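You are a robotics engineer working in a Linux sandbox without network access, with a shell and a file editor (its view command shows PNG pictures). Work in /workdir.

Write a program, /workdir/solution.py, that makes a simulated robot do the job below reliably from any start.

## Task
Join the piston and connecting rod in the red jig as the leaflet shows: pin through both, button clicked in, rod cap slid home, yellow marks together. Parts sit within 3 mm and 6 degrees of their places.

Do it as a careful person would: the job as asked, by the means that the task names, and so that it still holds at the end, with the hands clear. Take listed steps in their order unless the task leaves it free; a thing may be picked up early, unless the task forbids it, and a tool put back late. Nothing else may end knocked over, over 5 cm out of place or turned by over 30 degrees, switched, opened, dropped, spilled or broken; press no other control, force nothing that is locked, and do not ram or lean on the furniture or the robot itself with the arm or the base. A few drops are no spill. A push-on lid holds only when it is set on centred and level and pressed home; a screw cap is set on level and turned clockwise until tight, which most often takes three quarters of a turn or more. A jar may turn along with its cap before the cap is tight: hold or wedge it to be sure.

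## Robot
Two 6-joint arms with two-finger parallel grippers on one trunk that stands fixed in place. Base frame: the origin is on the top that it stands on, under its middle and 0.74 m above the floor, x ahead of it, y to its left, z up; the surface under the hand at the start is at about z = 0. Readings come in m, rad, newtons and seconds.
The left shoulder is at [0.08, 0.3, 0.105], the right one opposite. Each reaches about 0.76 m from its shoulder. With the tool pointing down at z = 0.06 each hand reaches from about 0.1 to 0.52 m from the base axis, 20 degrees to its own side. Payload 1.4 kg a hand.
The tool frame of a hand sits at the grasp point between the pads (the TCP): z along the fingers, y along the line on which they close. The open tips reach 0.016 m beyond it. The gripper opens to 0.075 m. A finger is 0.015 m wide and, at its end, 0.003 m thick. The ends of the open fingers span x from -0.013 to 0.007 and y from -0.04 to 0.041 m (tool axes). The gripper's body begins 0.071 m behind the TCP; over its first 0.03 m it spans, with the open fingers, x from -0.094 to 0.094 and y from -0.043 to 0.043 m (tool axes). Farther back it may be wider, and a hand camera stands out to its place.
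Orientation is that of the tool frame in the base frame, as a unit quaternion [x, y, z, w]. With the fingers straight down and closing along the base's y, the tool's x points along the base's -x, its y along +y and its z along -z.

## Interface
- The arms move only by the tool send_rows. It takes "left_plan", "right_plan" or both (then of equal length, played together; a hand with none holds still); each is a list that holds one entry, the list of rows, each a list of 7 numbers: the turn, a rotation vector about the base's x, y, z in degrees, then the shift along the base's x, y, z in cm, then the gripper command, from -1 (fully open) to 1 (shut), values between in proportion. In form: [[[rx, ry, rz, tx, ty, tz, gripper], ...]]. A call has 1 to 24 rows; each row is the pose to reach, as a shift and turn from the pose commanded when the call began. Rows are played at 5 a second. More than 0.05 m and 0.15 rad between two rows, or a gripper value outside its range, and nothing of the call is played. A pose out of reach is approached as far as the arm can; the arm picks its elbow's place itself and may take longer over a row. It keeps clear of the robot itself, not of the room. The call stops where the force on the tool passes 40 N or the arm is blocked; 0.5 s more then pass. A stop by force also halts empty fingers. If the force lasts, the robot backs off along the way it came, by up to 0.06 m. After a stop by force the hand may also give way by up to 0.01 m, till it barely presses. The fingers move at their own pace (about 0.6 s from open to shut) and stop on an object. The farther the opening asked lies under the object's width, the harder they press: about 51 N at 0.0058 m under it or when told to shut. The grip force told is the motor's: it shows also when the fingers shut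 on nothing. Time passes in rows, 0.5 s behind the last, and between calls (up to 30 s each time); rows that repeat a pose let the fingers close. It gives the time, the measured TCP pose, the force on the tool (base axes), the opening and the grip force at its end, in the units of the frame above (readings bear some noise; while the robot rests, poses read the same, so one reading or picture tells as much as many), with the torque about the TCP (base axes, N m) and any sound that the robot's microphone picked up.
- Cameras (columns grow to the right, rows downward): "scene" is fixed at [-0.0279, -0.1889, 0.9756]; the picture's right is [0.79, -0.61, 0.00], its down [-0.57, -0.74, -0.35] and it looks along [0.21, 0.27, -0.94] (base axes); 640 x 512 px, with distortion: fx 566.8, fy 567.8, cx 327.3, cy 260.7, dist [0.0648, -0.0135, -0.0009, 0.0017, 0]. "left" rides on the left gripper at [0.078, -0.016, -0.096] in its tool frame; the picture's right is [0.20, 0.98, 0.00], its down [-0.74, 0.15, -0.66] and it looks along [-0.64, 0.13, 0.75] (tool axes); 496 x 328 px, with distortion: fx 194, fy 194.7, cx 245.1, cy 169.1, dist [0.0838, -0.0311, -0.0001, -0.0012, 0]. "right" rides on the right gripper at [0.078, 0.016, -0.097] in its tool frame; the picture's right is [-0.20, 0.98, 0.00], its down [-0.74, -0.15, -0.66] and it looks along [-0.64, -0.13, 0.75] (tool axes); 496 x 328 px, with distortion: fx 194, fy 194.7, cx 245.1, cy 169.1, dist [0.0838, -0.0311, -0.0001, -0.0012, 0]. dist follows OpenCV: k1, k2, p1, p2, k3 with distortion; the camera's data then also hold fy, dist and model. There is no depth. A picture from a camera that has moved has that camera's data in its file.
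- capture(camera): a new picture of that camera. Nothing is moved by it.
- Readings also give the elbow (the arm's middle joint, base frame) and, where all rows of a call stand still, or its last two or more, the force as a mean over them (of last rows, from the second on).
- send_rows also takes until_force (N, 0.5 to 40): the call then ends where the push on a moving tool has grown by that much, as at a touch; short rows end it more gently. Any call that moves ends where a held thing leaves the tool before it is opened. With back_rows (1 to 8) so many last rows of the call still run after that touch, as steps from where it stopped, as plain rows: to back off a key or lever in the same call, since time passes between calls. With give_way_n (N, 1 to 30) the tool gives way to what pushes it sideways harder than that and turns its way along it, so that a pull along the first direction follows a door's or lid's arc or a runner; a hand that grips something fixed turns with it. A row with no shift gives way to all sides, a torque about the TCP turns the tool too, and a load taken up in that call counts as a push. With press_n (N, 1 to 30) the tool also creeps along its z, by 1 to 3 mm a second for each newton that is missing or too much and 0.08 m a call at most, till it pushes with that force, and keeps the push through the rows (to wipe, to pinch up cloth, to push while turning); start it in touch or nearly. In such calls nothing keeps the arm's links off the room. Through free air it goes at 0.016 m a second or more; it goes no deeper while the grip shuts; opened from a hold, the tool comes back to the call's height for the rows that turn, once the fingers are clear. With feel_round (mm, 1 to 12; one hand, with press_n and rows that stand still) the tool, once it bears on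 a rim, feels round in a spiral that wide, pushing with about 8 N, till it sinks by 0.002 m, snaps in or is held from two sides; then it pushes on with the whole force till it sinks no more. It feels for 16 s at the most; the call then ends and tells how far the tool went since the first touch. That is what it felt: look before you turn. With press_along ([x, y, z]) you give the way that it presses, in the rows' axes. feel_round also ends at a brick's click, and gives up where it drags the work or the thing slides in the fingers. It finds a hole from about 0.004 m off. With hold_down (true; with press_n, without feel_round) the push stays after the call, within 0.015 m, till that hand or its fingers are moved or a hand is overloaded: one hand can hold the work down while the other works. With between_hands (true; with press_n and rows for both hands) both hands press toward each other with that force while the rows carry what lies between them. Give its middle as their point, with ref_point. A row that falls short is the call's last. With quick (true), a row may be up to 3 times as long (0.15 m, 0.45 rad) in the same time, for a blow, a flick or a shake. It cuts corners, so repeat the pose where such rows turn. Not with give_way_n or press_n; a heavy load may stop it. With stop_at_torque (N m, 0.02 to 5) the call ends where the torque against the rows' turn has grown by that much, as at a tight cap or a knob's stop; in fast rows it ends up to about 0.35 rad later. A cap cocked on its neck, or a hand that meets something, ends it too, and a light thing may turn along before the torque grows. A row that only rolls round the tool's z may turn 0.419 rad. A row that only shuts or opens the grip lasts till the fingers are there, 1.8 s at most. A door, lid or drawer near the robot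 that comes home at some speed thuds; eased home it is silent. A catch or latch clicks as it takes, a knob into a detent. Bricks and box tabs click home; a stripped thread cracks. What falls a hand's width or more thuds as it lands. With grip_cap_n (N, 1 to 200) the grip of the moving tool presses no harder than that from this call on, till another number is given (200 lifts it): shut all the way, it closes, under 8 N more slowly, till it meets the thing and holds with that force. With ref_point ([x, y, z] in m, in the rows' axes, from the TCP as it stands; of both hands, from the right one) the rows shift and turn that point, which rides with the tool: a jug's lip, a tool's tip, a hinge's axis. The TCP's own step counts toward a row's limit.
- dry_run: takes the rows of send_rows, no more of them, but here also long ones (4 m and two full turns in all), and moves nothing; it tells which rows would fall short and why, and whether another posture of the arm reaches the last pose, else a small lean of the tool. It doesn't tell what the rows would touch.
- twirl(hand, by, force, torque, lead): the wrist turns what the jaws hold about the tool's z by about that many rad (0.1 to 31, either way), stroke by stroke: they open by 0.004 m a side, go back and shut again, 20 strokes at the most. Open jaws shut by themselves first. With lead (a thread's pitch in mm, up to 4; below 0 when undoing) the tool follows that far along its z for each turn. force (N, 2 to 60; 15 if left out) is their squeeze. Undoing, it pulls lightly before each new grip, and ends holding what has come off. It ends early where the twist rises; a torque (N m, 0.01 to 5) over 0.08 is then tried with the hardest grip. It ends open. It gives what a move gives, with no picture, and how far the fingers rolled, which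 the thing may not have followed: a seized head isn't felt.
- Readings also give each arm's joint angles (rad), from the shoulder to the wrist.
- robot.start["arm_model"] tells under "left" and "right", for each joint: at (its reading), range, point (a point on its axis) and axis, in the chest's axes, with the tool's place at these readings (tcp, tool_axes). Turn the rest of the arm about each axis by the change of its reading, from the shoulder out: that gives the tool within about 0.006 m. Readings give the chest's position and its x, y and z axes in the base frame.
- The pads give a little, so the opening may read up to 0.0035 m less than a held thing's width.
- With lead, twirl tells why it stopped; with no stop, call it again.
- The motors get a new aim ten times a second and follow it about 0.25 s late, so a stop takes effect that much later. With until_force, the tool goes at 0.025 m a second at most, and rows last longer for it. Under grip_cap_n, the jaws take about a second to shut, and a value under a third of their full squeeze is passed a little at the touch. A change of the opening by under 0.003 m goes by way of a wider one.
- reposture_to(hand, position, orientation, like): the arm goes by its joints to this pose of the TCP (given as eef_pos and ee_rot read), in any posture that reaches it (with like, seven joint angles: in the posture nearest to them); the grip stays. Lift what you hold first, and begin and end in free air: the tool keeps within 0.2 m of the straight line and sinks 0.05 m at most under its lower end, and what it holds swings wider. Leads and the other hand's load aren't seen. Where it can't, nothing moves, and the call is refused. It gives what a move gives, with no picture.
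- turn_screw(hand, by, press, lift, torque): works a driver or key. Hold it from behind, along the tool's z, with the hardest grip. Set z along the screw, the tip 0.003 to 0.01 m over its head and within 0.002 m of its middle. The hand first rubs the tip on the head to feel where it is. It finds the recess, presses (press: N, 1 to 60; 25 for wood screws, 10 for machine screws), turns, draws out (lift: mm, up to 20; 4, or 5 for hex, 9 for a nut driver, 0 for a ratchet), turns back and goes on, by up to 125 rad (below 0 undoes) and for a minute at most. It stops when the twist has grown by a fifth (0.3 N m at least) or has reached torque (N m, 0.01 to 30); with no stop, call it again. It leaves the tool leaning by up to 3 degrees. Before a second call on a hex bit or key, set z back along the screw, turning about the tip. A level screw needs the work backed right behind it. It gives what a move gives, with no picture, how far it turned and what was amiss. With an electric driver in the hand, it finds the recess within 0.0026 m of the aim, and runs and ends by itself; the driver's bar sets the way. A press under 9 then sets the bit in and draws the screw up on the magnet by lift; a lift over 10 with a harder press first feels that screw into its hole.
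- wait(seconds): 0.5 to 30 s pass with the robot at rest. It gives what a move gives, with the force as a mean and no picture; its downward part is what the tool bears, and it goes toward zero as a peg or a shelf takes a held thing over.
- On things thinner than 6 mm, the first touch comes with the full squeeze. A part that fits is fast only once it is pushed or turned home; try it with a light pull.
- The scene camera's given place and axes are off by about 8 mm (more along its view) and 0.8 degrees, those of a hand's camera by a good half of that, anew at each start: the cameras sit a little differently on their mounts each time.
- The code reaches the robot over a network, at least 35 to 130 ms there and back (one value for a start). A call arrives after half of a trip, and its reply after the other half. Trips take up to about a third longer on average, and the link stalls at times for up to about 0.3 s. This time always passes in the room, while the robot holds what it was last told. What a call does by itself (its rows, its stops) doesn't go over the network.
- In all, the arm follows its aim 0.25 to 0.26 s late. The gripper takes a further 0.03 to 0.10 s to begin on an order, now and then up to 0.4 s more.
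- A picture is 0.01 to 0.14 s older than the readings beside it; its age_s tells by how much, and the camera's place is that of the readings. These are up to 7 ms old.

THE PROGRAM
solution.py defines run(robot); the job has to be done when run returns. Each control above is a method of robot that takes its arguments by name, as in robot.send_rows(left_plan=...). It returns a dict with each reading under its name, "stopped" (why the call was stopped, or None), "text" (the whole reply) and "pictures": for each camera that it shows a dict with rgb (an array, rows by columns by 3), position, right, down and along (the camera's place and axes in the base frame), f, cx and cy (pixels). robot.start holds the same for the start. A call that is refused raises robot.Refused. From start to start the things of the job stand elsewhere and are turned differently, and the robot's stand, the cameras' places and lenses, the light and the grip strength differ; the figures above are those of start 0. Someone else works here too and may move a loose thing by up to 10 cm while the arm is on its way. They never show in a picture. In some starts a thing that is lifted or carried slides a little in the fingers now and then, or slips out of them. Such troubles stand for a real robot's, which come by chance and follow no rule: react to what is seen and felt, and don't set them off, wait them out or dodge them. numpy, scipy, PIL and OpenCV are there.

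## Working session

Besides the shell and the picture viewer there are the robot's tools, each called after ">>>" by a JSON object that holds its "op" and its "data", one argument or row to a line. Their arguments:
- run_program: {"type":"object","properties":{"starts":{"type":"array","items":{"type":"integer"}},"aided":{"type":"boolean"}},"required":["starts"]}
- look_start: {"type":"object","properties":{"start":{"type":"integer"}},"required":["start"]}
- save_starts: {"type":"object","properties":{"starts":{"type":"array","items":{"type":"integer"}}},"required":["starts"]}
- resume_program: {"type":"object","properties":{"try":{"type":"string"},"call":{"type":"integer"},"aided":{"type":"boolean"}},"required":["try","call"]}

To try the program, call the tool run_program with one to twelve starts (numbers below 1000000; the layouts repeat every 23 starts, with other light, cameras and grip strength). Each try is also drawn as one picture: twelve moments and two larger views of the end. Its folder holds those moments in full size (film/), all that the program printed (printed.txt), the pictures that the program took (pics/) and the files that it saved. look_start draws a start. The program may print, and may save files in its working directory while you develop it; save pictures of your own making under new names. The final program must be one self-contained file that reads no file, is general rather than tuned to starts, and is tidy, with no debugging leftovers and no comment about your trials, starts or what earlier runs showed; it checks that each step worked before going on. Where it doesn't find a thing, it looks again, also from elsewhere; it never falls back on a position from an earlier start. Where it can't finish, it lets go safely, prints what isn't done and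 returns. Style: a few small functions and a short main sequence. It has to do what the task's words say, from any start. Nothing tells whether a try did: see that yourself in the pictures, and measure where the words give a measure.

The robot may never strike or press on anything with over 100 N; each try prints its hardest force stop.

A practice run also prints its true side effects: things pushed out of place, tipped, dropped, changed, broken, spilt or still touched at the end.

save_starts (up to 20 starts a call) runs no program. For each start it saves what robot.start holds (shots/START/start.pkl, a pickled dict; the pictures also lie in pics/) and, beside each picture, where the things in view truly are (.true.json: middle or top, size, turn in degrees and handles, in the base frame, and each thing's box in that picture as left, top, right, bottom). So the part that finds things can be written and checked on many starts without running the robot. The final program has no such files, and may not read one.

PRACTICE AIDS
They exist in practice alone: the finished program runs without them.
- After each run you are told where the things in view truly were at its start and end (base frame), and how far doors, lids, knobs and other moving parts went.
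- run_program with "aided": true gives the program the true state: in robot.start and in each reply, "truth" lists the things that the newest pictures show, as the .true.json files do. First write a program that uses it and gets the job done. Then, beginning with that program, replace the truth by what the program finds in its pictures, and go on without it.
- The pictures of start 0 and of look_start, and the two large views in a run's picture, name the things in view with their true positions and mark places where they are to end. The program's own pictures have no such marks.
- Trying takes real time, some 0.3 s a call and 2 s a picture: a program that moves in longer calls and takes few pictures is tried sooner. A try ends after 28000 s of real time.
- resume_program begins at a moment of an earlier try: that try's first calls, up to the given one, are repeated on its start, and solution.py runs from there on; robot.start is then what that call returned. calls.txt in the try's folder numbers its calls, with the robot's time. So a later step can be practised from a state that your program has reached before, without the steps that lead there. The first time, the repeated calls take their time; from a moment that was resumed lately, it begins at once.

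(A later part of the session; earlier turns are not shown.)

```bash
cd /workdir/dev; cat p1_geo.py p2_models.py
```

```text
import collections
import contextlib
import functools
import itertools

import cv2
import numpy as np
from scipy.spatial import ConvexHull
from scipy.spatial.transform import Rotation

MM = 0.001
DEG = np.pi / 180
X, Y, Z = np.eye(3)
DICE = np.random.default_rng(0)


# ---------------------------------------------------------------- poses

def unit(v):
    v = np.asarray(v, float)
    return v / (np.linalg.norm(v, axis=-1, keepdims=True) + 1e-12)


def pose(place=(0, 0, 0), turn=(0, 0, 0)):
    """4x4 pose from a place and a rotation vector or matrix."""
    T = np.eye(4)
    turn = np.asarray(turn, float)
    T[:3, :3] = turn if turn.ndim == 2 else cv2.Rodrigues(turn)[0]
    T[:3, 3] = place
    return T


def spin(axis, degrees):
    return pose(turn=unit(axis) * degrees * DEG)


def inv(T):
    return pose(-T[:3, :3].T @ T[:3, 3], T[:3, :3].T)


def carry(T, points):
    return np.asarray(points) @ T[:3, :3].T + T[:3, 3]


def rotvec(R):
    sine = np.array([R[2, 1] - R[1, 2], R[0, 2] - R[2, 0], R[1, 0] - R[0, 1]]) / 2
    size, cosine = np.linalg.norm(sine), (R[0, 0] + R[1, 1] + R[2, 2] - 1) / 2
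    if cosine < -0.99:
        return Rotation.from_matrix(R[:3, :3]).as_rotvec()
    return sine * (np.arctan2(size, cosine) / size if size > 1e-9 else 1)


def gap(A, B):
    """Shift and turn, in the outer axes, that lead from pose A to pose B."""
    return np.r_[B[:3, 3] - A[:3, 3], rotvec(B[:3, :3] @ A[:3, :3].T)]


def moved(T, step):
    """Pose T after a shift and a turn about its own origin, in the outer axes."""
    turn = pose(turn=step[3:])[:3, :3] if len(step) > 3 else np.eye(3)
    return pose(T[:3, 3] + step[:3], turn @ T[:3, :3])


def angle(a, b):
    return np.arccos(np.clip(unit(a) @ unit(b), -1, 1)) / DEG


def turns(axis, angles, place=(0, 0, 0)):
    """Stack of poses that lie at a place and are turned about x, y or z."""
    T = np.zeros(np.shape(angles) + (4, 4)) + pose(place)
    i, j = (axis + 1) % 3, (axis + 2) % 3
    T[..., i, i] = T[..., j, j] = np.cos(angles)
    T[..., j, i] = np.sin(angles)
    T[..., i, j] = -T[..., j, i]
    return T


def spread(shift, turn, axes=np.eye(3)):
    """Covariance of a pose from its doubts along (mm) and about (degrees) some axes."""
    frame = np.kron(np.eye(2), axes[:3, :3])
    sigma = np.r_[np.ones(3) * shift * MM, np.ones(3) * turn * DEG]
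    return frame @ np.diag(sigma ** 2) @ frame.T


def lever(arm):
    """Turns the step of a body at one point into its step at the end of an arm from there."""
    return np.block([[np.eye(3), np.cross(np.eye(3), arm).T], [np.zeros((3, 3)), np.eye(3)]])


def swing(origin, T, shift, turn):
    """Covariance of a pose that rides on something that shifts and turns about an origin."""
    return lever(T[:3, 3] - origin) @ spread(shift, turn) @ lever(T[:3, 3] - origin).T


def raised(T, height):
    return T + np.outer((0, 0, height, 0), (0, 0, 0, 1))


def laid(T, height):
    return pose((*T[:2, 3], height), np.arctan2(T[1, 0], T[0, 0]) * Z)


# ---------------------------------------------------------------- shapes

RED, BLUE, BRASS, DARK, STEEL, METAL, PALE, PLAIN = range(8)


class Shape:
    """Union of convex solids (corners, paint) and painted marks (outline, normals, paint), given in mm.

    The coat is a paint and the share of the faces that shows it at least.
    """

    def __init__(self, solids, marks=(), step=2.0, creases=True, coat=None):
        hulls = [ConvexHull(np.asarray(points, float) * MM) for points, _ in solids]
        planes = [np.unique(hull.equations.round(6), axis=0) for hull in hulls]
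        self.planes = np.vstack(planes)
        self.first = np.cumsum([0] + [len(p) for p in planes[:-1]])
        self.points = np.vstack([hull.points for hull in hulls])
        self.middle = (self.points.min(axis=0) + self.points.max(axis=0)) / 2
        self.radius = np.linalg.norm(self.points - self.middle, axis=1).max()
        rows = [self.solid_edges(hull, paint, step * MM) for hull, (_, paint) in zip(hulls, solids)]
        rows += [self.mark_edges(line, normal, paint, step * MM) for line, normal, paint in marks]
        rows = np.vstack(rows)
        self.at, self.along, self.out, self.face_a, self.face_b = np.split(rows[:, :15], 5, axis=1)
        self.sharp, self.painted = (rows[:, 15] > 0) & creases, rows[:, 15] > 1
        self.paint = rows[:, 16].astype(int)
        self.skin, self.skin_normal = self.surface(hulls)
        self.coat = coat

    def surface(self, hulls, count=400):
        """Points strewn over the outside, and their normals."""
        corners = np.vstack([hull.points[hull.simplices] for hull in hulls])
        normals = np.vstack([hull.equations[:, :3] for hull in hulls])
        areas = np.linalg.norm(np.cross(corners[:, 1] - corners[:, 0], corners[:, 2] - corners[:, 0]), axis=1)
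        dice = np.random.default_rng(0)
        chosen = dice.choice(len(areas), count, p=areas / areas.sum())
        points = np.einsum("ij,ijk->ik", dice.dirichlet((1, 1, 1), count), corners[chosen])
        outside = self.distance(points + 0.2 * MM * normals[chosen]) > 0
        return points[outside], normals[chosen][outside]

    def distance(self, points):
        """Signed distance from the shape; beside its edges, a little less."""
        if len(points) > 4000:
            return np.concatenate([self.distance(half) for half in np.array_split(points, 2)])
        heights = points @ self.planes[:, :3].T + self.planes[:, 3]
        return np.maximum.reduceat(heights, self.first, axis=1).min(axis=1)

    def solid_edges(self, hull, paint, step):
        rows = []
        for i, j in np.ndindex(hull.neighbors.shape):
            k = hull.neighbors[i, j]
            a, b = hull.equations[[i, k], :3]
            if k > i and a @ b < 0.9999:
                p, q = hull.points[np.delete(hull.simplices[i], j)]
                count = max(1, round(np.linalg.norm(q - p) / step))
                rest = [*unit(q - p), *unit(a + b), *a, *b, a @ b < 0.85, paint]
                rows += [[*(p + (q - p) * (n + 0.5) / count), *rest] for n in range(count)]
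        rows = np.array(rows)
        at, a, b = rows[:, :3], rows[:, 9:12], rows[:, 12:15]
        solid = [self.distance(at + 0.2 * MM * way) < 0 for way in (a + b, a - b, b - a)]
        crease = solid[0] & (solid[1] != solid[2])
        return rows[crease | ~(solid[0] | solid[1] | solid[2])]

    @staticmethod
    def mark_edges(line, normal, paint, step):
        """The paint lies to the left of the line, seen from outside."""
        line = np.asarray(line, float) * MM
        normal = np.broadcast_to(normal, line.shape)
        rows = []
        for p, q, a, b in zip(line, line[1:], normal, normal[1:]):
            count = max(1, round(np.linalg.norm(q - p) / step))
            face = unit(a + b)
            rest = [*unit(q - p), *unit(np.cross(q - p, face)), *face, *face, 2, paint]
            rows += [[*(p + (q - p) * (n + 0.5) / count), *rest] for n in range(count)]
        return np.array(rows)

    def hides(self, eye, points, growth=-0.25 * MM):
        """Which of the points lie behind the shape, seen from the eye."""
        if len(points) > 4000:
            return np.concatenate([self.hides(eye, half, growth) for half in np.array_split(points, 2)])
        hidden = np.linalg.norm(np.cross(unit(points - eye), self.middle - eye), axis=1) < self.radius + 2 * MM
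        normals = self.planes[:, :3].astype(np.float32)
        height = (normals @ eye + self.planes[:, 3] - growth).astype(np.float32)
        slope = (points[hidden] - eye).astype(np.float32) @ normals.T
        slope[slope == 0] = 1e-12
        reach = -height / slope
        enter = np.maximum.reduceat(np.where(slope < 0, reach, 0), self.first, axis=1)
        leave = np.minimum.reduceat(np.where(slope > 0, reach, 1), self.first, axis=1)
        hidden[hidden] = (enter < np.minimum(leave, 1)).any(axis=1)
        return hidden


def box(xs, ys, zs):
    return np.array(list(itertools.product(xs, ys, zs)), float)


def arc(radius, start=0, end=360, count=24, middle=(0, 0)):
    turn = np.linspace(start, end, count + 1) * DEG
    return np.c_[np.cos(turn), np.sin(turn)] * radius + middle


def level(outline, z):
    return np.c_[outline, np.full(len(outline), z)]


def prism(outline, *heights):
    return np.vstack([level(outline, z) for z in heights])


def lathe(*profile, count=24, middle=(0, 0)):
    return np.vstack([level(arc(radius, count=count, middle=middle)[1:], z) for radius, z in profile])


def ring(inner, outer, start, end, heights, count, middle=(0, 0)):
    a, b = arc(inner, start, end, count, middle), arc(outer, start, end, count, middle)
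    return [prism(np.vstack([a[i:i + 2], b[i:i + 2]]), *heights) for i in range(count)]


def rectangle(xs, ys):
    return np.array([(xs[i], ys[j]) for i, j in ((0, 0), (1, 0), (1, 1), (0, 1), (0, 0))], float)


def mirrored(points, axis=1):
    return [points, points * np.where(np.arange(3) == axis, -1, 1)]


def on_x(points):
    """Lays a body that was built along z along x."""
    return np.asarray(points)[..., [2, 0, 1]]


# ---------------------------------------------------------------- the things, in mm

def painted(paint, *solids):
    return [(solid, paint) for solid in solids]


def yellow_mark(xs):
    return level(rectangle(xs, (-36.5, -26.1)), 10), Z, BRASS


def jig_shape():
    """x runs from the block's face at the cradle to the far end of the rails."""
    plate = np.vstack([prism(arc(6, a, a + 90, 3, middle), 0, 5.9) for a, middle in
                       ((0, (222.6, 51.7)), (90, (-79.8, 51.7)), (180, (-79.8, -51.7)), (270, (222.6, -51.7)))])
    return Shape(painted(PLAIN, plate)
                 + painted(STEEL, *mirrored(box((88.4, 208), (40.3, 45.7), (40.3, 46.9))))
                 + painted(RED, box((0, 208), (-45.5, 45.5), (5.9, 40.3)), box((-65.4, -4.3), (-31.6, 31.6), (5.9, 12)),
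                           box((-65.7, -58.3), (-19.8, 19.8), (12, 37.6)),
                           *mirrored(box((-40.6, -10.9), (17.3, 25.8), (12, 26.1)))), step=3)


def cradle_shape():
    return Shape(painted(PLAIN, box((-48.5, 48.5), (-41.5, 41.5), (0, 6)))
                 + painted(BLUE, box((-30.5, 30), (-35, 35), (6, 12)), box((-30.5, -22.5), (-21, 21), (12, 40)),
                           *mirrored(box((-8, 21), (22, 32), (12, 20)))), step=4)


def sockets_shape():
    return Shape([(box((-60, 60), (-24, 24), (0, 6)), PLAIN), (box((-43, 43), (-16.5, 16.5), (6, 20.2)), BLUE)],
                 [(level(arc(10, count=12, middle=(x, 0)), 20.2), Z, PLAIN) for x in (-25, 25)], step=4)


def leaflet_shape():
    """x runs along its foot, y away from the reader."""
    return Shape(painted(PALE, np.vstack([box((-210, 210), (0, 3), [0]), box((-210, 210), (135, 138), [265])])), step=12)


def piston_shape():
    """The origin is in the middle of the bore; x points out of the skirt, z out of the open end of the bore."""
    def band(x, start, end, count):
        line = arc(38.4, start, end, count)
        return on_x(level(line, x)), on_x(level(line / 38.4, 0))

    solids = painted(STEEL, on_x(lathe((38.4, -27.4), (38.4, -15.6), count=36)),
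                     *(on_x(wall) for a in (0, 180) for wall in ring(34.9, 38.4, a - 41, a + 41, (-15.6, 22.2), 5)),
                     *mirrored(box((-15.6, 16.2), (-15.8, 15.8), (10.45, 28)), 2),
                     *mirrored(box((-15.6, 15.7), (-29, 29), (21.5, 25.4)), 2))
    solids += painted(BRASS, lathe((11.5, -28), (11.5, -37), count=12))
    marks = [(level(arc(10.25), 28), Z, PLAIN), (*band(-26.2, 360, 0, 36), DARK), (*band(-17.2, 0, 360, 36), DARK)]
    for a in (0, 180):
        sides = band(-8.5, a - 30.4, a + 30.4, 6), band(18.2, a + 30.4, a - 30.4, 6), band(-8.5, a - 30.4, a, 0)
        marks.append((*(np.vstack(rows) for rows in zip(*sides)), DARK))
    return Shape(solids, marks, coat=(METAL, 0.6))


def rod_shape():
    """The origin is in the eye; x points to the studs, z out of the marked side."""
    return Shape(painted(DARK, lathe((14.15, -10), (14.15, 10)),
                         prism([(12, -7.45), (12, 7.45), (99.2, 11.4), (99.2, -11.4)], -7, 7),
                         prism([(99.2, -11.4), (99.2, 11.4), (116.1, 25.1), (116.1, -25.1)], -7, 7),
                         *ring(21, 26.2, 90, 270, (-10, 10), 8, (139.1, 0)),
                         *mirrored(box((117.9, 139.1), (20.8, 37.6), (-10, 10))),
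                         *mirrored(on_x(lathe((3.5, 139.1), (3.5, 171), count=12, middle=(30.8, 0))))),
                 [(level(arc(9.9), 10), Z, PLAIN), yellow_mark((127.1, 137.4))], coat=(DARK, 0.45))


def cap_shape():
    """The origin is in the split face; x points to the arch, z out of the marked side."""
    holes = [(on_x(level(arc(4.4, count=12, middle=(y, 0)), x)), way * X, PLAIN)
             for y in (-31, 31) for x, way in ((0, -1), (20.5, 1))]
    return Shape(painted(DARK, *ring(21.05, 27, -90, 90, (-9.9, 9.9), 10), *ring(27, 30.8, -54, 54, (-7, 7), 6),
                         *mirrored(box((0, 20.5), (21.1, 38), (-9.9, 9.9)))),
                 holes + [yellow_mark((2, 12.5))], step=1.5, coat=(DARK, 0.45))


def pin_shape():
    return Shape(painted(STEEL, lathe((8.15, -24), (9.4, -22.75), (9.4, 22.75), (8.15, 24))),
                 [(level(arc(5.1, count=60)[::way], 24 * way), way * Z, DARK) for way in (1, -1)], step=1.5, coat=(STEEL, 0.5))


def button_shape():
    """The stem points down."""
    return Shape(painted(BRASS, lathe((11.5, -2.5), (11.5, 6.5), (6, 7.3)), lathe((8.25, -7.5), (9.5, -6.25), (9.5, -2.5))),
                 step=1.2, coat=(BRASS, 0.7))


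# In the tool frame: the middle of the pads, and a finger's sections as z, least x, most x and thickness.
PAD = np.array([1.5, 0, 11]) * MM
FINGER = np.array([(16, -3.6, 6.5, 2.6), (9.7, -10, 7.1, 3.8), (-11, -24.8, 8.3, 6.2), (-45, -42, 11.3, 17)])


def finger_section(z):
    return [np.interp(-z, -FINGER[:, 0], FINGER[:, k]) for k in (1, 2, 3)]


@functools.cache
def fingers_shape(width, with_roots):
    sections = [box((low, high), (width / 2, width / 2 + thick), [z]) for z, low, high, thick in FINGER]
    solids = [solid for pair in zip(sections, sections[1:]) for solid in mirrored(np.vstack(pair))]
    root = np.vstack([sections[2], box((-70, 14), (width / 2, width / 2 + 30), (-50, -70))])
    return Shape(painted(DARK, *solids, *mirrored(root) * with_roots), creases=False)


def fixtures_shape():
    """The mast with its head and the plates under the arms, in the base frame."""
    return Shape(painted(PLAIN, lathe((52, 0), (52, 50), (36, 55), (36, 100), count=12, middle=(-8, 0)),
                         np.vstack([lathe((26, 90), count=8, middle=(-12, 0)), lathe((46, 190), count=8, middle=(-55, 0)),
                                    lathe((46, 640), count=8, middle=(-250, 0))]),
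                         box((-330, -170), (-70, 70), (600, 760)), *mirrored(box((22, 98), (198, 402), (0, 8)))), step=200)


def backdrop_shape():
    """The wall and the cartons along it, from the jig's row."""
    return Shape(painted(PLAIN, box((-1500, 1500), (395, 600), (0, 900)), box((-1500, 1500), (300, 400), (0, 90))), step=2000)


def resting(shape, attitudes, yaws=(0,)):
    """Poses on the bench for some attitudes, each with some turns about the vertical."""
    return np.array([pose((0, 0, -carry(T, shape.points)[:, 2].min())) @ spin(Z, yaw) @ T for T in attitudes for yaw in yaws])


def around(step):
    return range(0, 360, step)


class Kind:
    """A shape, a blob of paint to spot it by (place and size, mm) and the ways in which it rests on the bench.

    A way lists attitudes, turns about the vertical and an allowance for the faint edges that it shows.
    """

    def __init__(self, shape, paint, heart, size, ways, sure=0.45, blur=0.3):
        self.shape, self.paint, self.size, self.sure, self.blur = shape, paint, size * MM, sure, blur
        self.ways = [resting(shape, attitudes, yaws) for attitudes, yaws, _ in ways]
        self.allowances, self.heart = [1 + way[2] for way in ways], np.array(heart) * MM

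    def spot(self, T):
        """Where the blob appears for a resting pose."""
        return np.r_[carry(T, self.heart)[:2], 0.88 * carry(T, self.shape.points)[:, 2].max()]


FLAT = np.eye(4)
KINDS = {
    "jig": Kind(jig_shape(), RED, (95, 0, 40), 90, [([FLAT], range(-170, -9, 4), 0)], 0.4),
    "cradle": Kind(cradle_shape(), BLUE, (0, 0, 0), 60, [], 0.25, 1.5),
    "sockets": Kind(sockets_shape(), BLUE, (0, 0, 0), 40, [], 0.25, 1.0),
    "leaflet": Kind(leaflet_shape(), PALE, (0, 0, 0), 0, [], 0.4, 3.0),
    "piston": Kind(piston_shape(), METAL, (-4, 0, 8), 60,
                   [([spin(X, roll) for roll in (-25, 0, 25)], around(20), 0),
                    ([spin(X, roll) for roll in (-105, -65, 65, 105)], around(24), 0),
                    ([spin(Y, 90)], around(30), 0)], 0.37),
    "rod": Kind(rod_shape(), BRASS, (132, -31, 10), 10, [([FLAT], around(5), 0)], 0.38),
    "pin": Kind(pin_shape(), METAL, (0, 0, 0), 19, [([FLAT], [0], 0), ([spin(Y, 90)], range(0, 180, 15), 0)]),
    "button": Kind(button_shape(), BRASS, (0, 0, 2), 20,
                   [([FLAT], [0], 0), ([spin(Y, 180)], [0], 0.36), ([spin(Y, 90)], around(30), 0.2),
                    ([spin(Y, 62)], around(30), 0.05)]),
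    "cap": Kind(cap_shape(), BRASS, (7, -31, 10), 10, [([FLAT], around(10), 0)], 0.38),
}
PARTS = ("piston", "rod", "pin", "button", "cap")
FIXTURES, BACKDROP = fixtures_shape(), backdrop_shape()
```

```bash
cd /workdir/dev; cat p3_vision.py p4_kin.py p5_belief.py
```

```text
# ---------------------------------------------------------------- pictures

def ramp(value, low, high):
    return np.clip((value - low) / (high - low), 0, 1)


def sample(image, pixels):
    """Bilinear reading of an image at an (n, m, 2) array of pixels."""
    return cv2.remap(image, pixels.astype(np.float32), None, cv2.INTER_LINEAR, borderMode=cv2.BORDER_REPLICATE)


class View:
    """An undistorted picture, the pose of its camera and what is known to stand in its way."""

    def __init__(self, picture):
        self.focal = np.array([picture["f"], picture.get("fy", picture["f"])])
        self.centre = np.array([picture["cx"], picture["cy"]])
        self.size = np.array(picture["rgb"].shape[1::-1])
        K = np.array([[self.focal[0], 0, self.centre[0]], [0, self.focal[1], self.centre[1]], [0, 0, 1]])
        dist = np.asarray(picture.get("dist", np.zeros(5)), float)
        source = cv2.initUndistortRectifyMap(K, dist, None, K, tuple(self.size), cv2.CV_32FC2)[0]
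        self.rgb = cv2.remap(picture["rgb"].astype(np.float32), source, None, cv2.INTER_CUBIC).clip(0, 255)
        self.open = ((source > 1) & (source < self.size - 2)).all(axis=2).astype(np.uint8)
        axes = np.array([picture["right"], picture["down"], picture["along"]]).T
        self.T = pose(picture["position"], Rotation.from_matrix(axes).as_matrix())
        self.screens = []

    def project(self, points):
        local = carry(inv(self.T), points)
        return local[..., :2] / np.maximum(local[..., 2:], 0.005) * self.focal + self.centre

    def rays(self, pixels):
        flat = (np.asarray(pixels) - self.centre) / self.focal
        return unit(np.concatenate([flat, np.ones_like(flat[..., :1])], axis=-1) @ self.T[:3, :3].T)

    def ground(self, pixels, height):
        rays = self.rays(pixels)
        return self.T[:3, 3] + rays * (height - self.T[2, 3]) / np.minimum(rays[..., 2:], -0.01)

    def scale(self, point):
        """Pixels to the metre at a point."""
        return self.focal[0] / max((point - self.T[:3, 3]) @ self.T[:3, 2], 0.02)

    def cover(self, balls):
        for ball in balls[(balls[:, :3] - self.T[:3, 3]) @ self.T[:3, 2] > 0.05]:
            middle = self.project(ball[:3]).clip(-9999, 9999).astype(int)
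            cv2.circle(self.open, middle.tolist(), int((ball[3] + 0.012) * self.scale(ball[:3])), 0, -1)

    def shows(self, points, itself=None):
        """Which points are in the picture and behind nothing that is known."""
        pixels = self.project(points).round()
        seen = ((pixels >= 0) & (pixels < self.size)).all(axis=1) & ((points - self.T[:3, 3]) @ self.T[:3, 2] > 0.02)
        seen[seen] = self.open[pixels[seen, 1].astype(int), pixels[seen, 0].astype(int)] > 0
        for shape, T in self.screens:
            if shape is not itself and seen.any():
                back = inv(T)
                seen[seen] = ~shape.hides(carry(back, self.T[:3, 3]), carry(back, points[seen]), 0.8 * MM)
        return seen

    def bench_colours(self):
        """Samples of the bare bench in front of the arms."""
        grid = box(np.linspace(0.05, 0.45, 30), np.linspace(-0.5, 0.5, 75), [0])
        grid = np.vstack([grid[self.shows(grid)], grid[:1]])
        colours = sample(self.rgb, self.project(grid)[None])[0] + 1
        tint = np.log(colours[:, :2] / colours[:, 1:])
        return colours[(np.abs(tint - (0.12, 0.25)) < 0.22).all(axis=1) & (colours[:, 1] > 0.6 * np.median(colours[:, 1]))]

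    def balance(self, bench):
        """Scales the colours by those of the bench and maps how much each pixel is like each paint."""
        self.colour = (self.rgb / bench).astype(np.float32)
        r, g, b = cv2.split(np.log(cv2.GaussianBlur(self.colour, (0, 0), 0.6) + 0.06))
        light, warm, yellow = (r + g + b) / 3, r - g, g - b
        red = ramp(warm, 0.3, 0.8) * ramp(yellow, 0.25, 0.05)
        blue = ramp(yellow, -0.4, -0.65) * ramp(warm, -0.15, -0.35)
        brass = ramp(yellow, 0.15, 0.5) * ramp(warm, 0.45, 0.3)
        dark = ramp(light, -0.3, -0.8) * (1 - np.maximum(np.maximum(red, blue), brass))
        steel = ramp(yellow, -0.05, -0.2) * (1 - np.maximum(red, blue))
        pale = ramp(light, -0.15, 0.15) * ramp(yellow, -0.03, -0.13)
        self.paints = np.stack([red, blue, brass, dark, steel, np.maximum(steel, dark), pale, np.zeros_like(red)])
        return self


class Outline:
    """The edge points of a shape at pose T that a view shows."""

    def __init__(self, view, shape, T, most=400):
        eye = carry(inv(T), view.T[:3, 3])
        sight = unit(eye - shape.at)
        a, b = (np.einsum("ij,ij->i", sight, face) for face in (shape.face_a, shape.face_b))
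        rim = (a > 0) != (b > 0)
        chosen = np.flatnonzero((rim | shape.sharp & (np.minimum(a, b) > 0.12))
                                & (np.abs(np.einsum("ij,ij->i", sight, shape.along)) < 0.93))
        chosen = chosen[np.linspace(0, len(chosen) - 1, min(len(chosen), int(1.5 * most))).astype(int)]
        chosen = chosen[~shape.hides(eye, shape.at[chosen])]
        self.whole = len(chosen)
        self.index = chosen = chosen[view.shows(carry(T, shape.at[chosen]), shape)]
        self.local, self.paint = shape.at[chosen], shape.paint[chosen]
        facing = np.where((a > b)[:, None], shape.face_a, shape.face_b)[chosen]
        mirrors_bench = (self.paint == STEEL) & (facing @ T[2, :3] < 0.3)
        self.clear = np.where(mirrors_bench & rim[chosen], 0.35, 1)
        self.bounds = (rim | shape.painted)[chosen] & (self.paint != PLAIN) & ~mirrors_bench
        self.pixels = view.project(carry(T, self.local))
        along, out = (view.project(carry(T, self.local + 0.2 * MM * way[chosen])) - self.pixels
                      for way in (shape.along, shape.out))
        normal = unit(along) @ np.array([[0, 1], [-1, 0]])
        self.normal = normal * np.where(np.einsum("ij,ij->i", normal, out) < 0, -1, 1)[:, None]

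    def share(self):
        return len(self.index) / max(self.whole, 1)

    def rate(self, view, pixels, span):
        """How well the outline suits the picture at each of a stack of placings, looking a span to either side."""
        inner, outer = pixels - span * self.normal, pixels + span * self.normal
        a, b = sample(view.colour, inner), sample(view.colour, outer)
        contrast = np.linalg.norm(a - b, axis=2) / ((a + b).mean(axis=2) / 2 + 0.25)
        merit = 0.5 * contrast ** 2 / (contrast ** 2 + 0.2 ** 2)
        for paint in np.unique(self.paint[self.bounds]):
            rows = self.bounds & (self.paint == paint)
            merit[:, rows] += 0.5 * (sample(view.paints[paint], inner[:, rows]) - sample(view.paints[paint], outer[:, rows]))
        return (merit * sample(view.open, pixels)).sum(axis=1) / (0.7 * len(self.index) + 0.3 * self.whole)

    def match(self, view, reach):
        """Seeks the picture's edge along each normal; gives its offset in pixels and its strength."""
        offsets = np.arange(-reach - 2, reach + 2.1, 0.5)
        spots = self.pixels[:, None] + offsets[:, None] * self.normal[:, None]
        aside = 0.8 * (self.normal @ np.array([[0, 1], [-1, 0]]))[:, None]
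        colours = sum(sample(view.colour, spots + k * aside) for k in (-1, 0, 1)) / 3
        slope = np.linalg.norm(colours[:, 4:-2] - colours[:, 2:-4], axis=2)
        before, here, after = slope[:, :-2], slope[:, 1:-1], slope[:, 2:]
        contrast = here / (colours[:, 4:-4].mean(axis=2) + 0.25)
        strength = contrast ** 2 / (contrast ** 2 + 0.07 ** 2) * ((here >= before) & (here > after))
        for paint in np.unique(self.paint[self.bounds]):
            rows = self.bounds & (self.paint == paint)
            like = sample(view.paints[paint], spots[rows])
            strength[rows] *= 0.5 + 0.5 * np.clip(2 * (like[:, 1:-7] - like[:, 7:-1]), -0.7, 1)
        best = np.argmax(strength * np.exp(-(offsets[4:-4] / reach) ** 2), axis=1)
        before, here, after, strength = (v[np.arange(len(best)), best] for v in (before, here, after, strength))
        finer = 0.25 * (after - before) / np.maximum(2 * here - before - after, 1e-6)
        return offsets[4:-4][best] + finer.clip(-0.25, 0.25), strength

    def slopes(self, view, T):
        """How far each point moves along its normal for each of the six steps of moved(T, step)."""
        points = carry(T, self.local)
        local = carry(inv(view.T), points)
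        pull = self.normal * view.focal / local[:, 2:]
        pull = np.c_[pull, -(pull * local[:, :2]).sum(axis=1) / local[:, 2]] @ view.T[:3, :3].T
        return np.c_[pull, np.cross(points - T[:3, 3], pull)]


def filled(view, shape, T):
    """How fully the faces of a shape at pose T show its coat, from 0 to 1."""
    if not shape.coat:
        return 1.0
    (paint, share), eye = shape.coat, carry(inv(T), view.T[:3, 3])
    sight = unit(eye - shape.skin)
    facing = np.einsum("ij,ij->i", sight, shape.skin_normal)
    mirrors_bench = (paint in (STEEL, METAL)) & ((2 * facing[:, None] * shape.skin_normal - sight) @ T[2, :3] < 0.3)
    points = shape.skin[(facing > 0.25) & ~mirrors_bench]
    points = carry(T, points[~shape.hides(eye, points)])
    points = points[view.shows(points, shape)]
    return min(sample(view.paints[paint], view.project(points)[None]).mean() / share, 1) if len(points) > 5 else 1.0


class Fit:
    """The pose of a shape, fitted to a view's edges from a start; doubt is the covariance of the guess."""

    def __init__(self, view, shape, guess, doubt, start, reaches=(4, 3, 2, 1.5)):
        self.T, firm = start, np.linalg.inv(doubt + 1e-10 * np.eye(6))
        self.score = self.shown = self.merit = self.surprise = 0.0
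        for reach in reaches:
            line = Outline(view, shape, self.T)
            if len(line.index) < 12:
                return
            (offset, strength), slopes = line.match(view, reach), line.slopes(view, self.T)
            miss = offset
            for scale in np.array([0.6, 0.4, 0.25, 0.25]) * reach:
                weights = strength / (1 + (miss / scale) ** 2) ** 2
                self.weight = slopes.T @ (slopes * weights[:, None])
                step = np.linalg.solve(self.weight + firm, slopes.T @ (weights * offset) + firm @ gap(self.T, guess))
                miss = offset - slopes @ step
            self.T = moved(self.T, step)
        self.score = np.average(strength * np.exp(-(miss / 0.8) ** 2), weights=line.clear) * filled(view, shape, self.T)
        self.shown = len(line.index) / line.whole
        step = gap(guess, self.T)
        self.pull, self.surprise = (self.weight + firm) @ step, step @ firm @ step
        self.merit = self.score * (0.5 + 0.5 * self.shown) - 0.002 * self.surprise


def merit_of(fit):
    return fit.merit


def locate(view, shape, guess, doubt, tries=3):
    """The best fit near a guess; the wider the doubt, the more starts are tried."""
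    line, starts = Outline(view, shape, guess, 120), [guess]
    if len(line.index) > 11:
        slopes = line.slopes(view, guess)
        wide = np.sqrt(np.einsum("ij,jk,ik", slopes, doubt, slopes) / len(slopes))
        if wide > 1.2:
            span = np.clip(wide / 4, 1.5, 6)
            steps = DICE.multivariate_normal(np.zeros(6), 1.5 * doubt, int(min(5000, 60 * wide ** 2)), check_valid="ignore")
            points = carry(guess, line.local)
            points = points + steps[:, None, :3] + np.cross(steps[:, None, 3:], points - guess[:3, 3])
            best = np.argsort(-line.rate(view, view.project(points), span))[:tries]
            starts += [moved(guess, step) for step in steps[best]]
    reaches = (4, 3, 2, 1.5) if len(starts) == 1 else (2 * span + 2, span + 2, 3, 2, 1.5)
    return max((Fit(view, shape, guess, doubt, start, reaches) for start in starts), key=merit_of)


def blobs(view, kind, near, radius, count):
    """Pixels within a radius of a place where a blob of the kind's paint and size stands out on the bench."""
    grid = np.stack(np.meshgrid(*(np.arange(0, n, 2) for n in view.size)), axis=-1)
    points = view.ground(grid, kind.spot(kind.ways[0][0])[2])
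    far = np.linalg.norm(points - view.T[:3, 3], axis=2)
    inside = (np.linalg.norm(points[..., :2] - near[:2], axis=2) < radius) & (far < 0.003 * view.focal[0] + 0.3)
    if not inside.any():
        return []
    bare = np.ones(inside.shape, np.float32)
    bare[inside] = view.shows(view.ground(grid[inside], 0), kind.shape)
    bare = cv2.resize(cv2.erode(bare, np.ones((3, 3))), tuple(view.size))
    size = max(1.2, 0.3 * kind.size * view.focal[0] / np.median(far[inside]))
    paint = view.paints[kind.paint] * view.open * (0.35 + 0.65 * bare)
    strength = cv2.GaussianBlur(paint, (0, 0), size) - 0.7 * cv2.GaussianBlur(paint, (0, 0), 2.5 * size)
    peaks = (strength == cv2.dilate(strength, np.ones((5, 5)))) & (strength > 0.03)
    strength = cv2.dilate(strength * peaks, np.ones((2, 2)))[::2, ::2][inside]
    order = np.argsort(-strength)[:np.count_nonzero(strength)]
    return grid[inside][order[view.shows(points[inside][order], kind.shape)][:count]]


def resting_doubt(name, T, shift=6, yaw=8):
    doubt = spread((shift, shift, 0.3), (1, 1, yaw) if name in PARTS else (0.1, 0.1, yaw))
    return doubt + spread(0, (18 if name == "piston" else 0, 0, 0), T)


def seeds(view, kind, pixel, rests):
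    """Resting poses that put a kind's blob on a pixel, each with its merit, the best first."""
    rated = []
    for rest in rests:
        spot = kind.spot(rest)
        T = moved(rest, view.ground(pixel, spot[2]) - spot)
        line = Outline(view, kind.shape, T, 100)
        if len(line.index) > max(11, 0.35 * line.whole):
            shifts = box(*[np.linspace(-1, 1, 9) * (0.35 * kind.size + 2 * MM)] * 2, [0])
            span = np.clip(0.07 * kind.size * view.scale(T[:3, 3]), 1.5, 6)
            merits = line.rate(view, view.project(carry(T, line.local) + shifts[:, None]), span)
            rated.append((merits.max(), moved(T, shifts[merits.argmax()])))
    return [T for _, T in sorted(rated, key=lambda row: -row[0])]


def search(view, name, pixels, thorough=False):
    """Fits of a thing that rests on the bench with its blob at some pixels, one for each way to rest; the best first."""
    kind, fits = KINDS[name], []
    for pixel, (way, rests) in itertools.product(pixels, enumerate(kind.ways)):
        found = []
        for T in seeds(view, kind, pixel, rests)[:5 if thorough or len(kind.ways) == 1 else 3]:
            doubt = resting_doubt(name, T) + swing(view.T[:3, 3], T, 1.5, 0.4)
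            span = np.clip(0.07 * kind.size * view.scale(T[:3, 3]), 1.5, 6)
            found.append(Fit(view, kind.shape, T, doubt, T, (2 * span + 2, span + 2, 3, 2, 1.5)))
            found += [locate(view, kind.shape, T, doubt, 2)] if thorough else []
        for fit in sorted(found, key=merit_of)[-1:]:
            fit.way, fit.merit = way, fit.merit * kind.allowances[way]
            fits.append(fit)
    return sorted(fits, key=merit_of, reverse=True)


# ---------------------------------------------------------------- the arms' build

JOINTS = [0, 1, 3, 4, 5, 6]
LEAST = np.array([-2.583, -1.536, 0.45, -1.536, 0.035, -2.059])
MOST = np.array([3.019, 2.059, 3.054, 1.536, 3.107, 2.059])
UPPER, FORE, FORE_LIFT, KNUCKLE = 0.264, 0.245, 0.060, 0.0741
TOOL = pose((0.166, 0, -0.044), [(0, 0, 1), (0, 1, 0), (-1, 0, 0)])


def links(side, q):
    """Poses of the six links and the tool for joint angles q; side is 1 for the left arm, -1 for the right."""
    q = np.moveaxis(q, -1, 0)
    steps = (turns(2, -side * q[0], (0.06, 0.3 * side, 0.105)), turns(1, q[1], (0.02, 0, 0)),
             turns(1, q[2] - np.pi / 2, (0, 0, UPPER)), turns(1, q[3], (FORE, 0, FORE_LIFT)),
             turns(2, side * (q[4] - np.pi / 2), (KNUCKLE, 0, 0)), turns(0, -side * q[5]), TOOL)
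    return list(itertools.accumulate(steps, np.matmul))


def jacobian(side, q):
    frames = links(side, q)
    axes = np.array([sign * T[:3, k] for T, k, sign in zip(frames, (2, 1, 1, 1, 2, 0), (-side, 1, 1, 1, side, -side))])
    return np.vstack([np.cross(axes, [frames[6][:3, 3] - T[:3, 3] for T in frames[:6]]).T, axes.T])


def joints_for(side, tools):
    """Joint angles for a stack of tool poses; NaN where the arm is too short."""
    wrist = tools @ inv(TOOL)
    x, y, z = np.moveaxis(wrist[..., :3, 3] - (0.06, 0.3 * side, 0.105), -1, 0)
    bearing = np.arctan2(y, x)
    R = turns(2, -bearing) @ wrist
    pitch = np.pi / 2 - np.arctan2(R[..., 0, 0], -R[..., 2, 0])
    out, up = np.hypot(x, y) - 0.02 - KNUCKLE * np.cos(pitch), z + KNUCKLE * np.sin(pitch)
    far, fore = np.hypot(out, up), np.hypot(FORE, FORE_LIFT)
    with np.errstate(invalid="ignore"):
        shoulder = np.arctan2(out, up) - np.arccos((UPPER ** 2 + far ** 2 - fore ** 2) / (2 * UPPER * far))
        elbow = np.arccos((far ** 2 - UPPER ** 2 - fore ** 2) / (2 * UPPER * fore)) + np.arctan2(FORE_LIFT, FORE)
    return np.stack([-side * bearing, shoulder, elbow, pitch - shoulder - elbow + np.pi / 2,
                     np.pi / 2 + side * np.arcsin(R[..., 1, 0].clip(-1, 1)),
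                     side * np.arctan2(R[..., 1, 2], R[..., 1, 1])], axis=-1)


def beads(start, end, count):
    """A row of balls, each x, y, z and radius, from mm."""
    return np.linspace(start, end, count) * MM


LINK_BALLS = [beads((0, 0, -70, 45), (10, 0, 0, 48), 3),
              np.vstack([beads((0, 0, 40, 42), (0, 0, 190, 36), 5), beads((0, 0, 225, 48), (0, 0, 264, 50), 2)]),
              np.vstack([beads((25, 0, 30, 48), (60, 0, 60, 42), 2), beads((100, 0, 60, 32), (215, 0, 60, 32), 4)]),
              np.vstack([beads((0, 0, 0, 42), (40, 0, 45, 36), 2), beads((74, 0, 50, 38), (74, 0, 15, 38), 2)]),
              beads((0, 0, 0, 40), (60, 0, 0, 36), 3)]


def finger_balls():
    rows = [beads((-48, 9, -44, 9), (-64, 10, -52, 9), 2), beads((-80, 12, -61, 11), (0, 15, -58, 14), 5)]
    for z in (15.7, 10, 4, -3, -11, -21, -33, -45):
        low, high, thick = finger_section(z)
        r = thick / 2
        rows.append(beads((low + r, r, min(z, 16 - r), r), (high - r, r, min(z, 16 - r), r), 3 + (z < 12)))
    return np.vstack(rows)


FINGER_BALLS = finger_balls()


def hand_balls(side, width):
    """The fingers, the gripper's body and the camera on its stalk, in the tool frame."""
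    finger = FINGER_BALLS + (0, width / 2, 0, 0)
    body = [beads((-78, y, -86, 19), (-8, y, -86, 19), 4) for y in (-28, 0, 28)]
    camera = beads((-5, -3 * side, -118, 12), (60, -13 * side, -110, 12), 4), beads(*[(85, -17 * side, -104, 21)] * 2, 1)
    return np.vstack([finger, finger * (1, -1, 1, 1), *body, *camera])


def part_balls(name):
    points = KINDS[name].shape.at
    return np.pad(points[::len(points) // 50], ((0, 0), (0, 1)), constant_values=2 * MM)


def place_balls(T, balls):
    """Balls that ride on a stack of poses."""
    centres = balls[:, :3] @ np.swapaxes(T[..., :3, :3], -1, -2) + T[..., None, :3, 3]
    return np.concatenate([centres, np.broadcast_to(balls[:, 3:], centres.shape[:-1] + (1,))], axis=-1)


def arm_balls(side, q, in_hand):
    frames = links(side, q)
    return np.concatenate([*map(place_balls, frames, LINK_BALLS), place_balls(frames[6], in_hand)], axis=-2)


# ---------------------------------------------------------------- belief

def nudged(value, step):
    return moved(value, step) if value.ndim == 2 else value + step


class Belief:
    """Kalman filter over named poses and vectors. A function of the means gives any pose that depends on them."""

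    def __init__(self):
        self.mean, self.slots, self.cov = {}, {}, np.zeros((0, 0))

    def put(self, name, value, doubt, slopes=0):
        """Sets a value; slopes tell how it depends on what was believed before."""
        known = len(self.cov)
        slot = self.slots.setdefault(name, np.arange(known, known + len(doubt)))
        change = np.eye(max(known, slot[-1] + 1), known)
        change[slot] = slopes
        self.mean[name], self.cov = value, change @ self.cov @ change.T
        self.cov[np.ix_(slot, slot)] += doubt

    def linearise(self, function):
        T, slopes = function(self.mean), np.zeros((6, len(self.cov)))
        for name, value in self.mean.items():
            def change(step):
                return gap(T, function({**self.mean, name: nudged(value, step * 1e-5)})) / 1e-5

            slot = self.slots[name]
            if np.abs(change(np.sqrt(np.arange(2, len(slot) + 2)))).max() > 1e-7:
                slopes[:, slot] = np.array([change(step) for step in np.eye(len(slot))]).T
        return T, slopes

    def derive(self, name, function, doubt):
        T, slopes = self.linearise(function)
        self.put(name, T, doubt, slopes)

    def loosen(self, name, doubt):
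        self.cov[np.ix_(self.slots[name], self.slots[name])] += doubt

    def update(self, slopes, weight, pull, blur):
        """Takes in a measurement in information form, made no sharper than the covariance blur."""
        soften = np.linalg.inv(np.eye(6) + weight @ blur)
        weight, pull, cross = soften @ weight, soften @ pull, self.cov @ slopes.T
        gain = cross @ np.linalg.inv(np.eye(6) + weight @ slopes @ cross)
        step, self.cov = gain @ pull, self.cov - gain @ weight @ cross.T
        self.cov = (self.cov + self.cov.T) / 2
        self.mean = {name: nudged(value, step[self.slots[name]]) for name, value in self.mean.items()}
```

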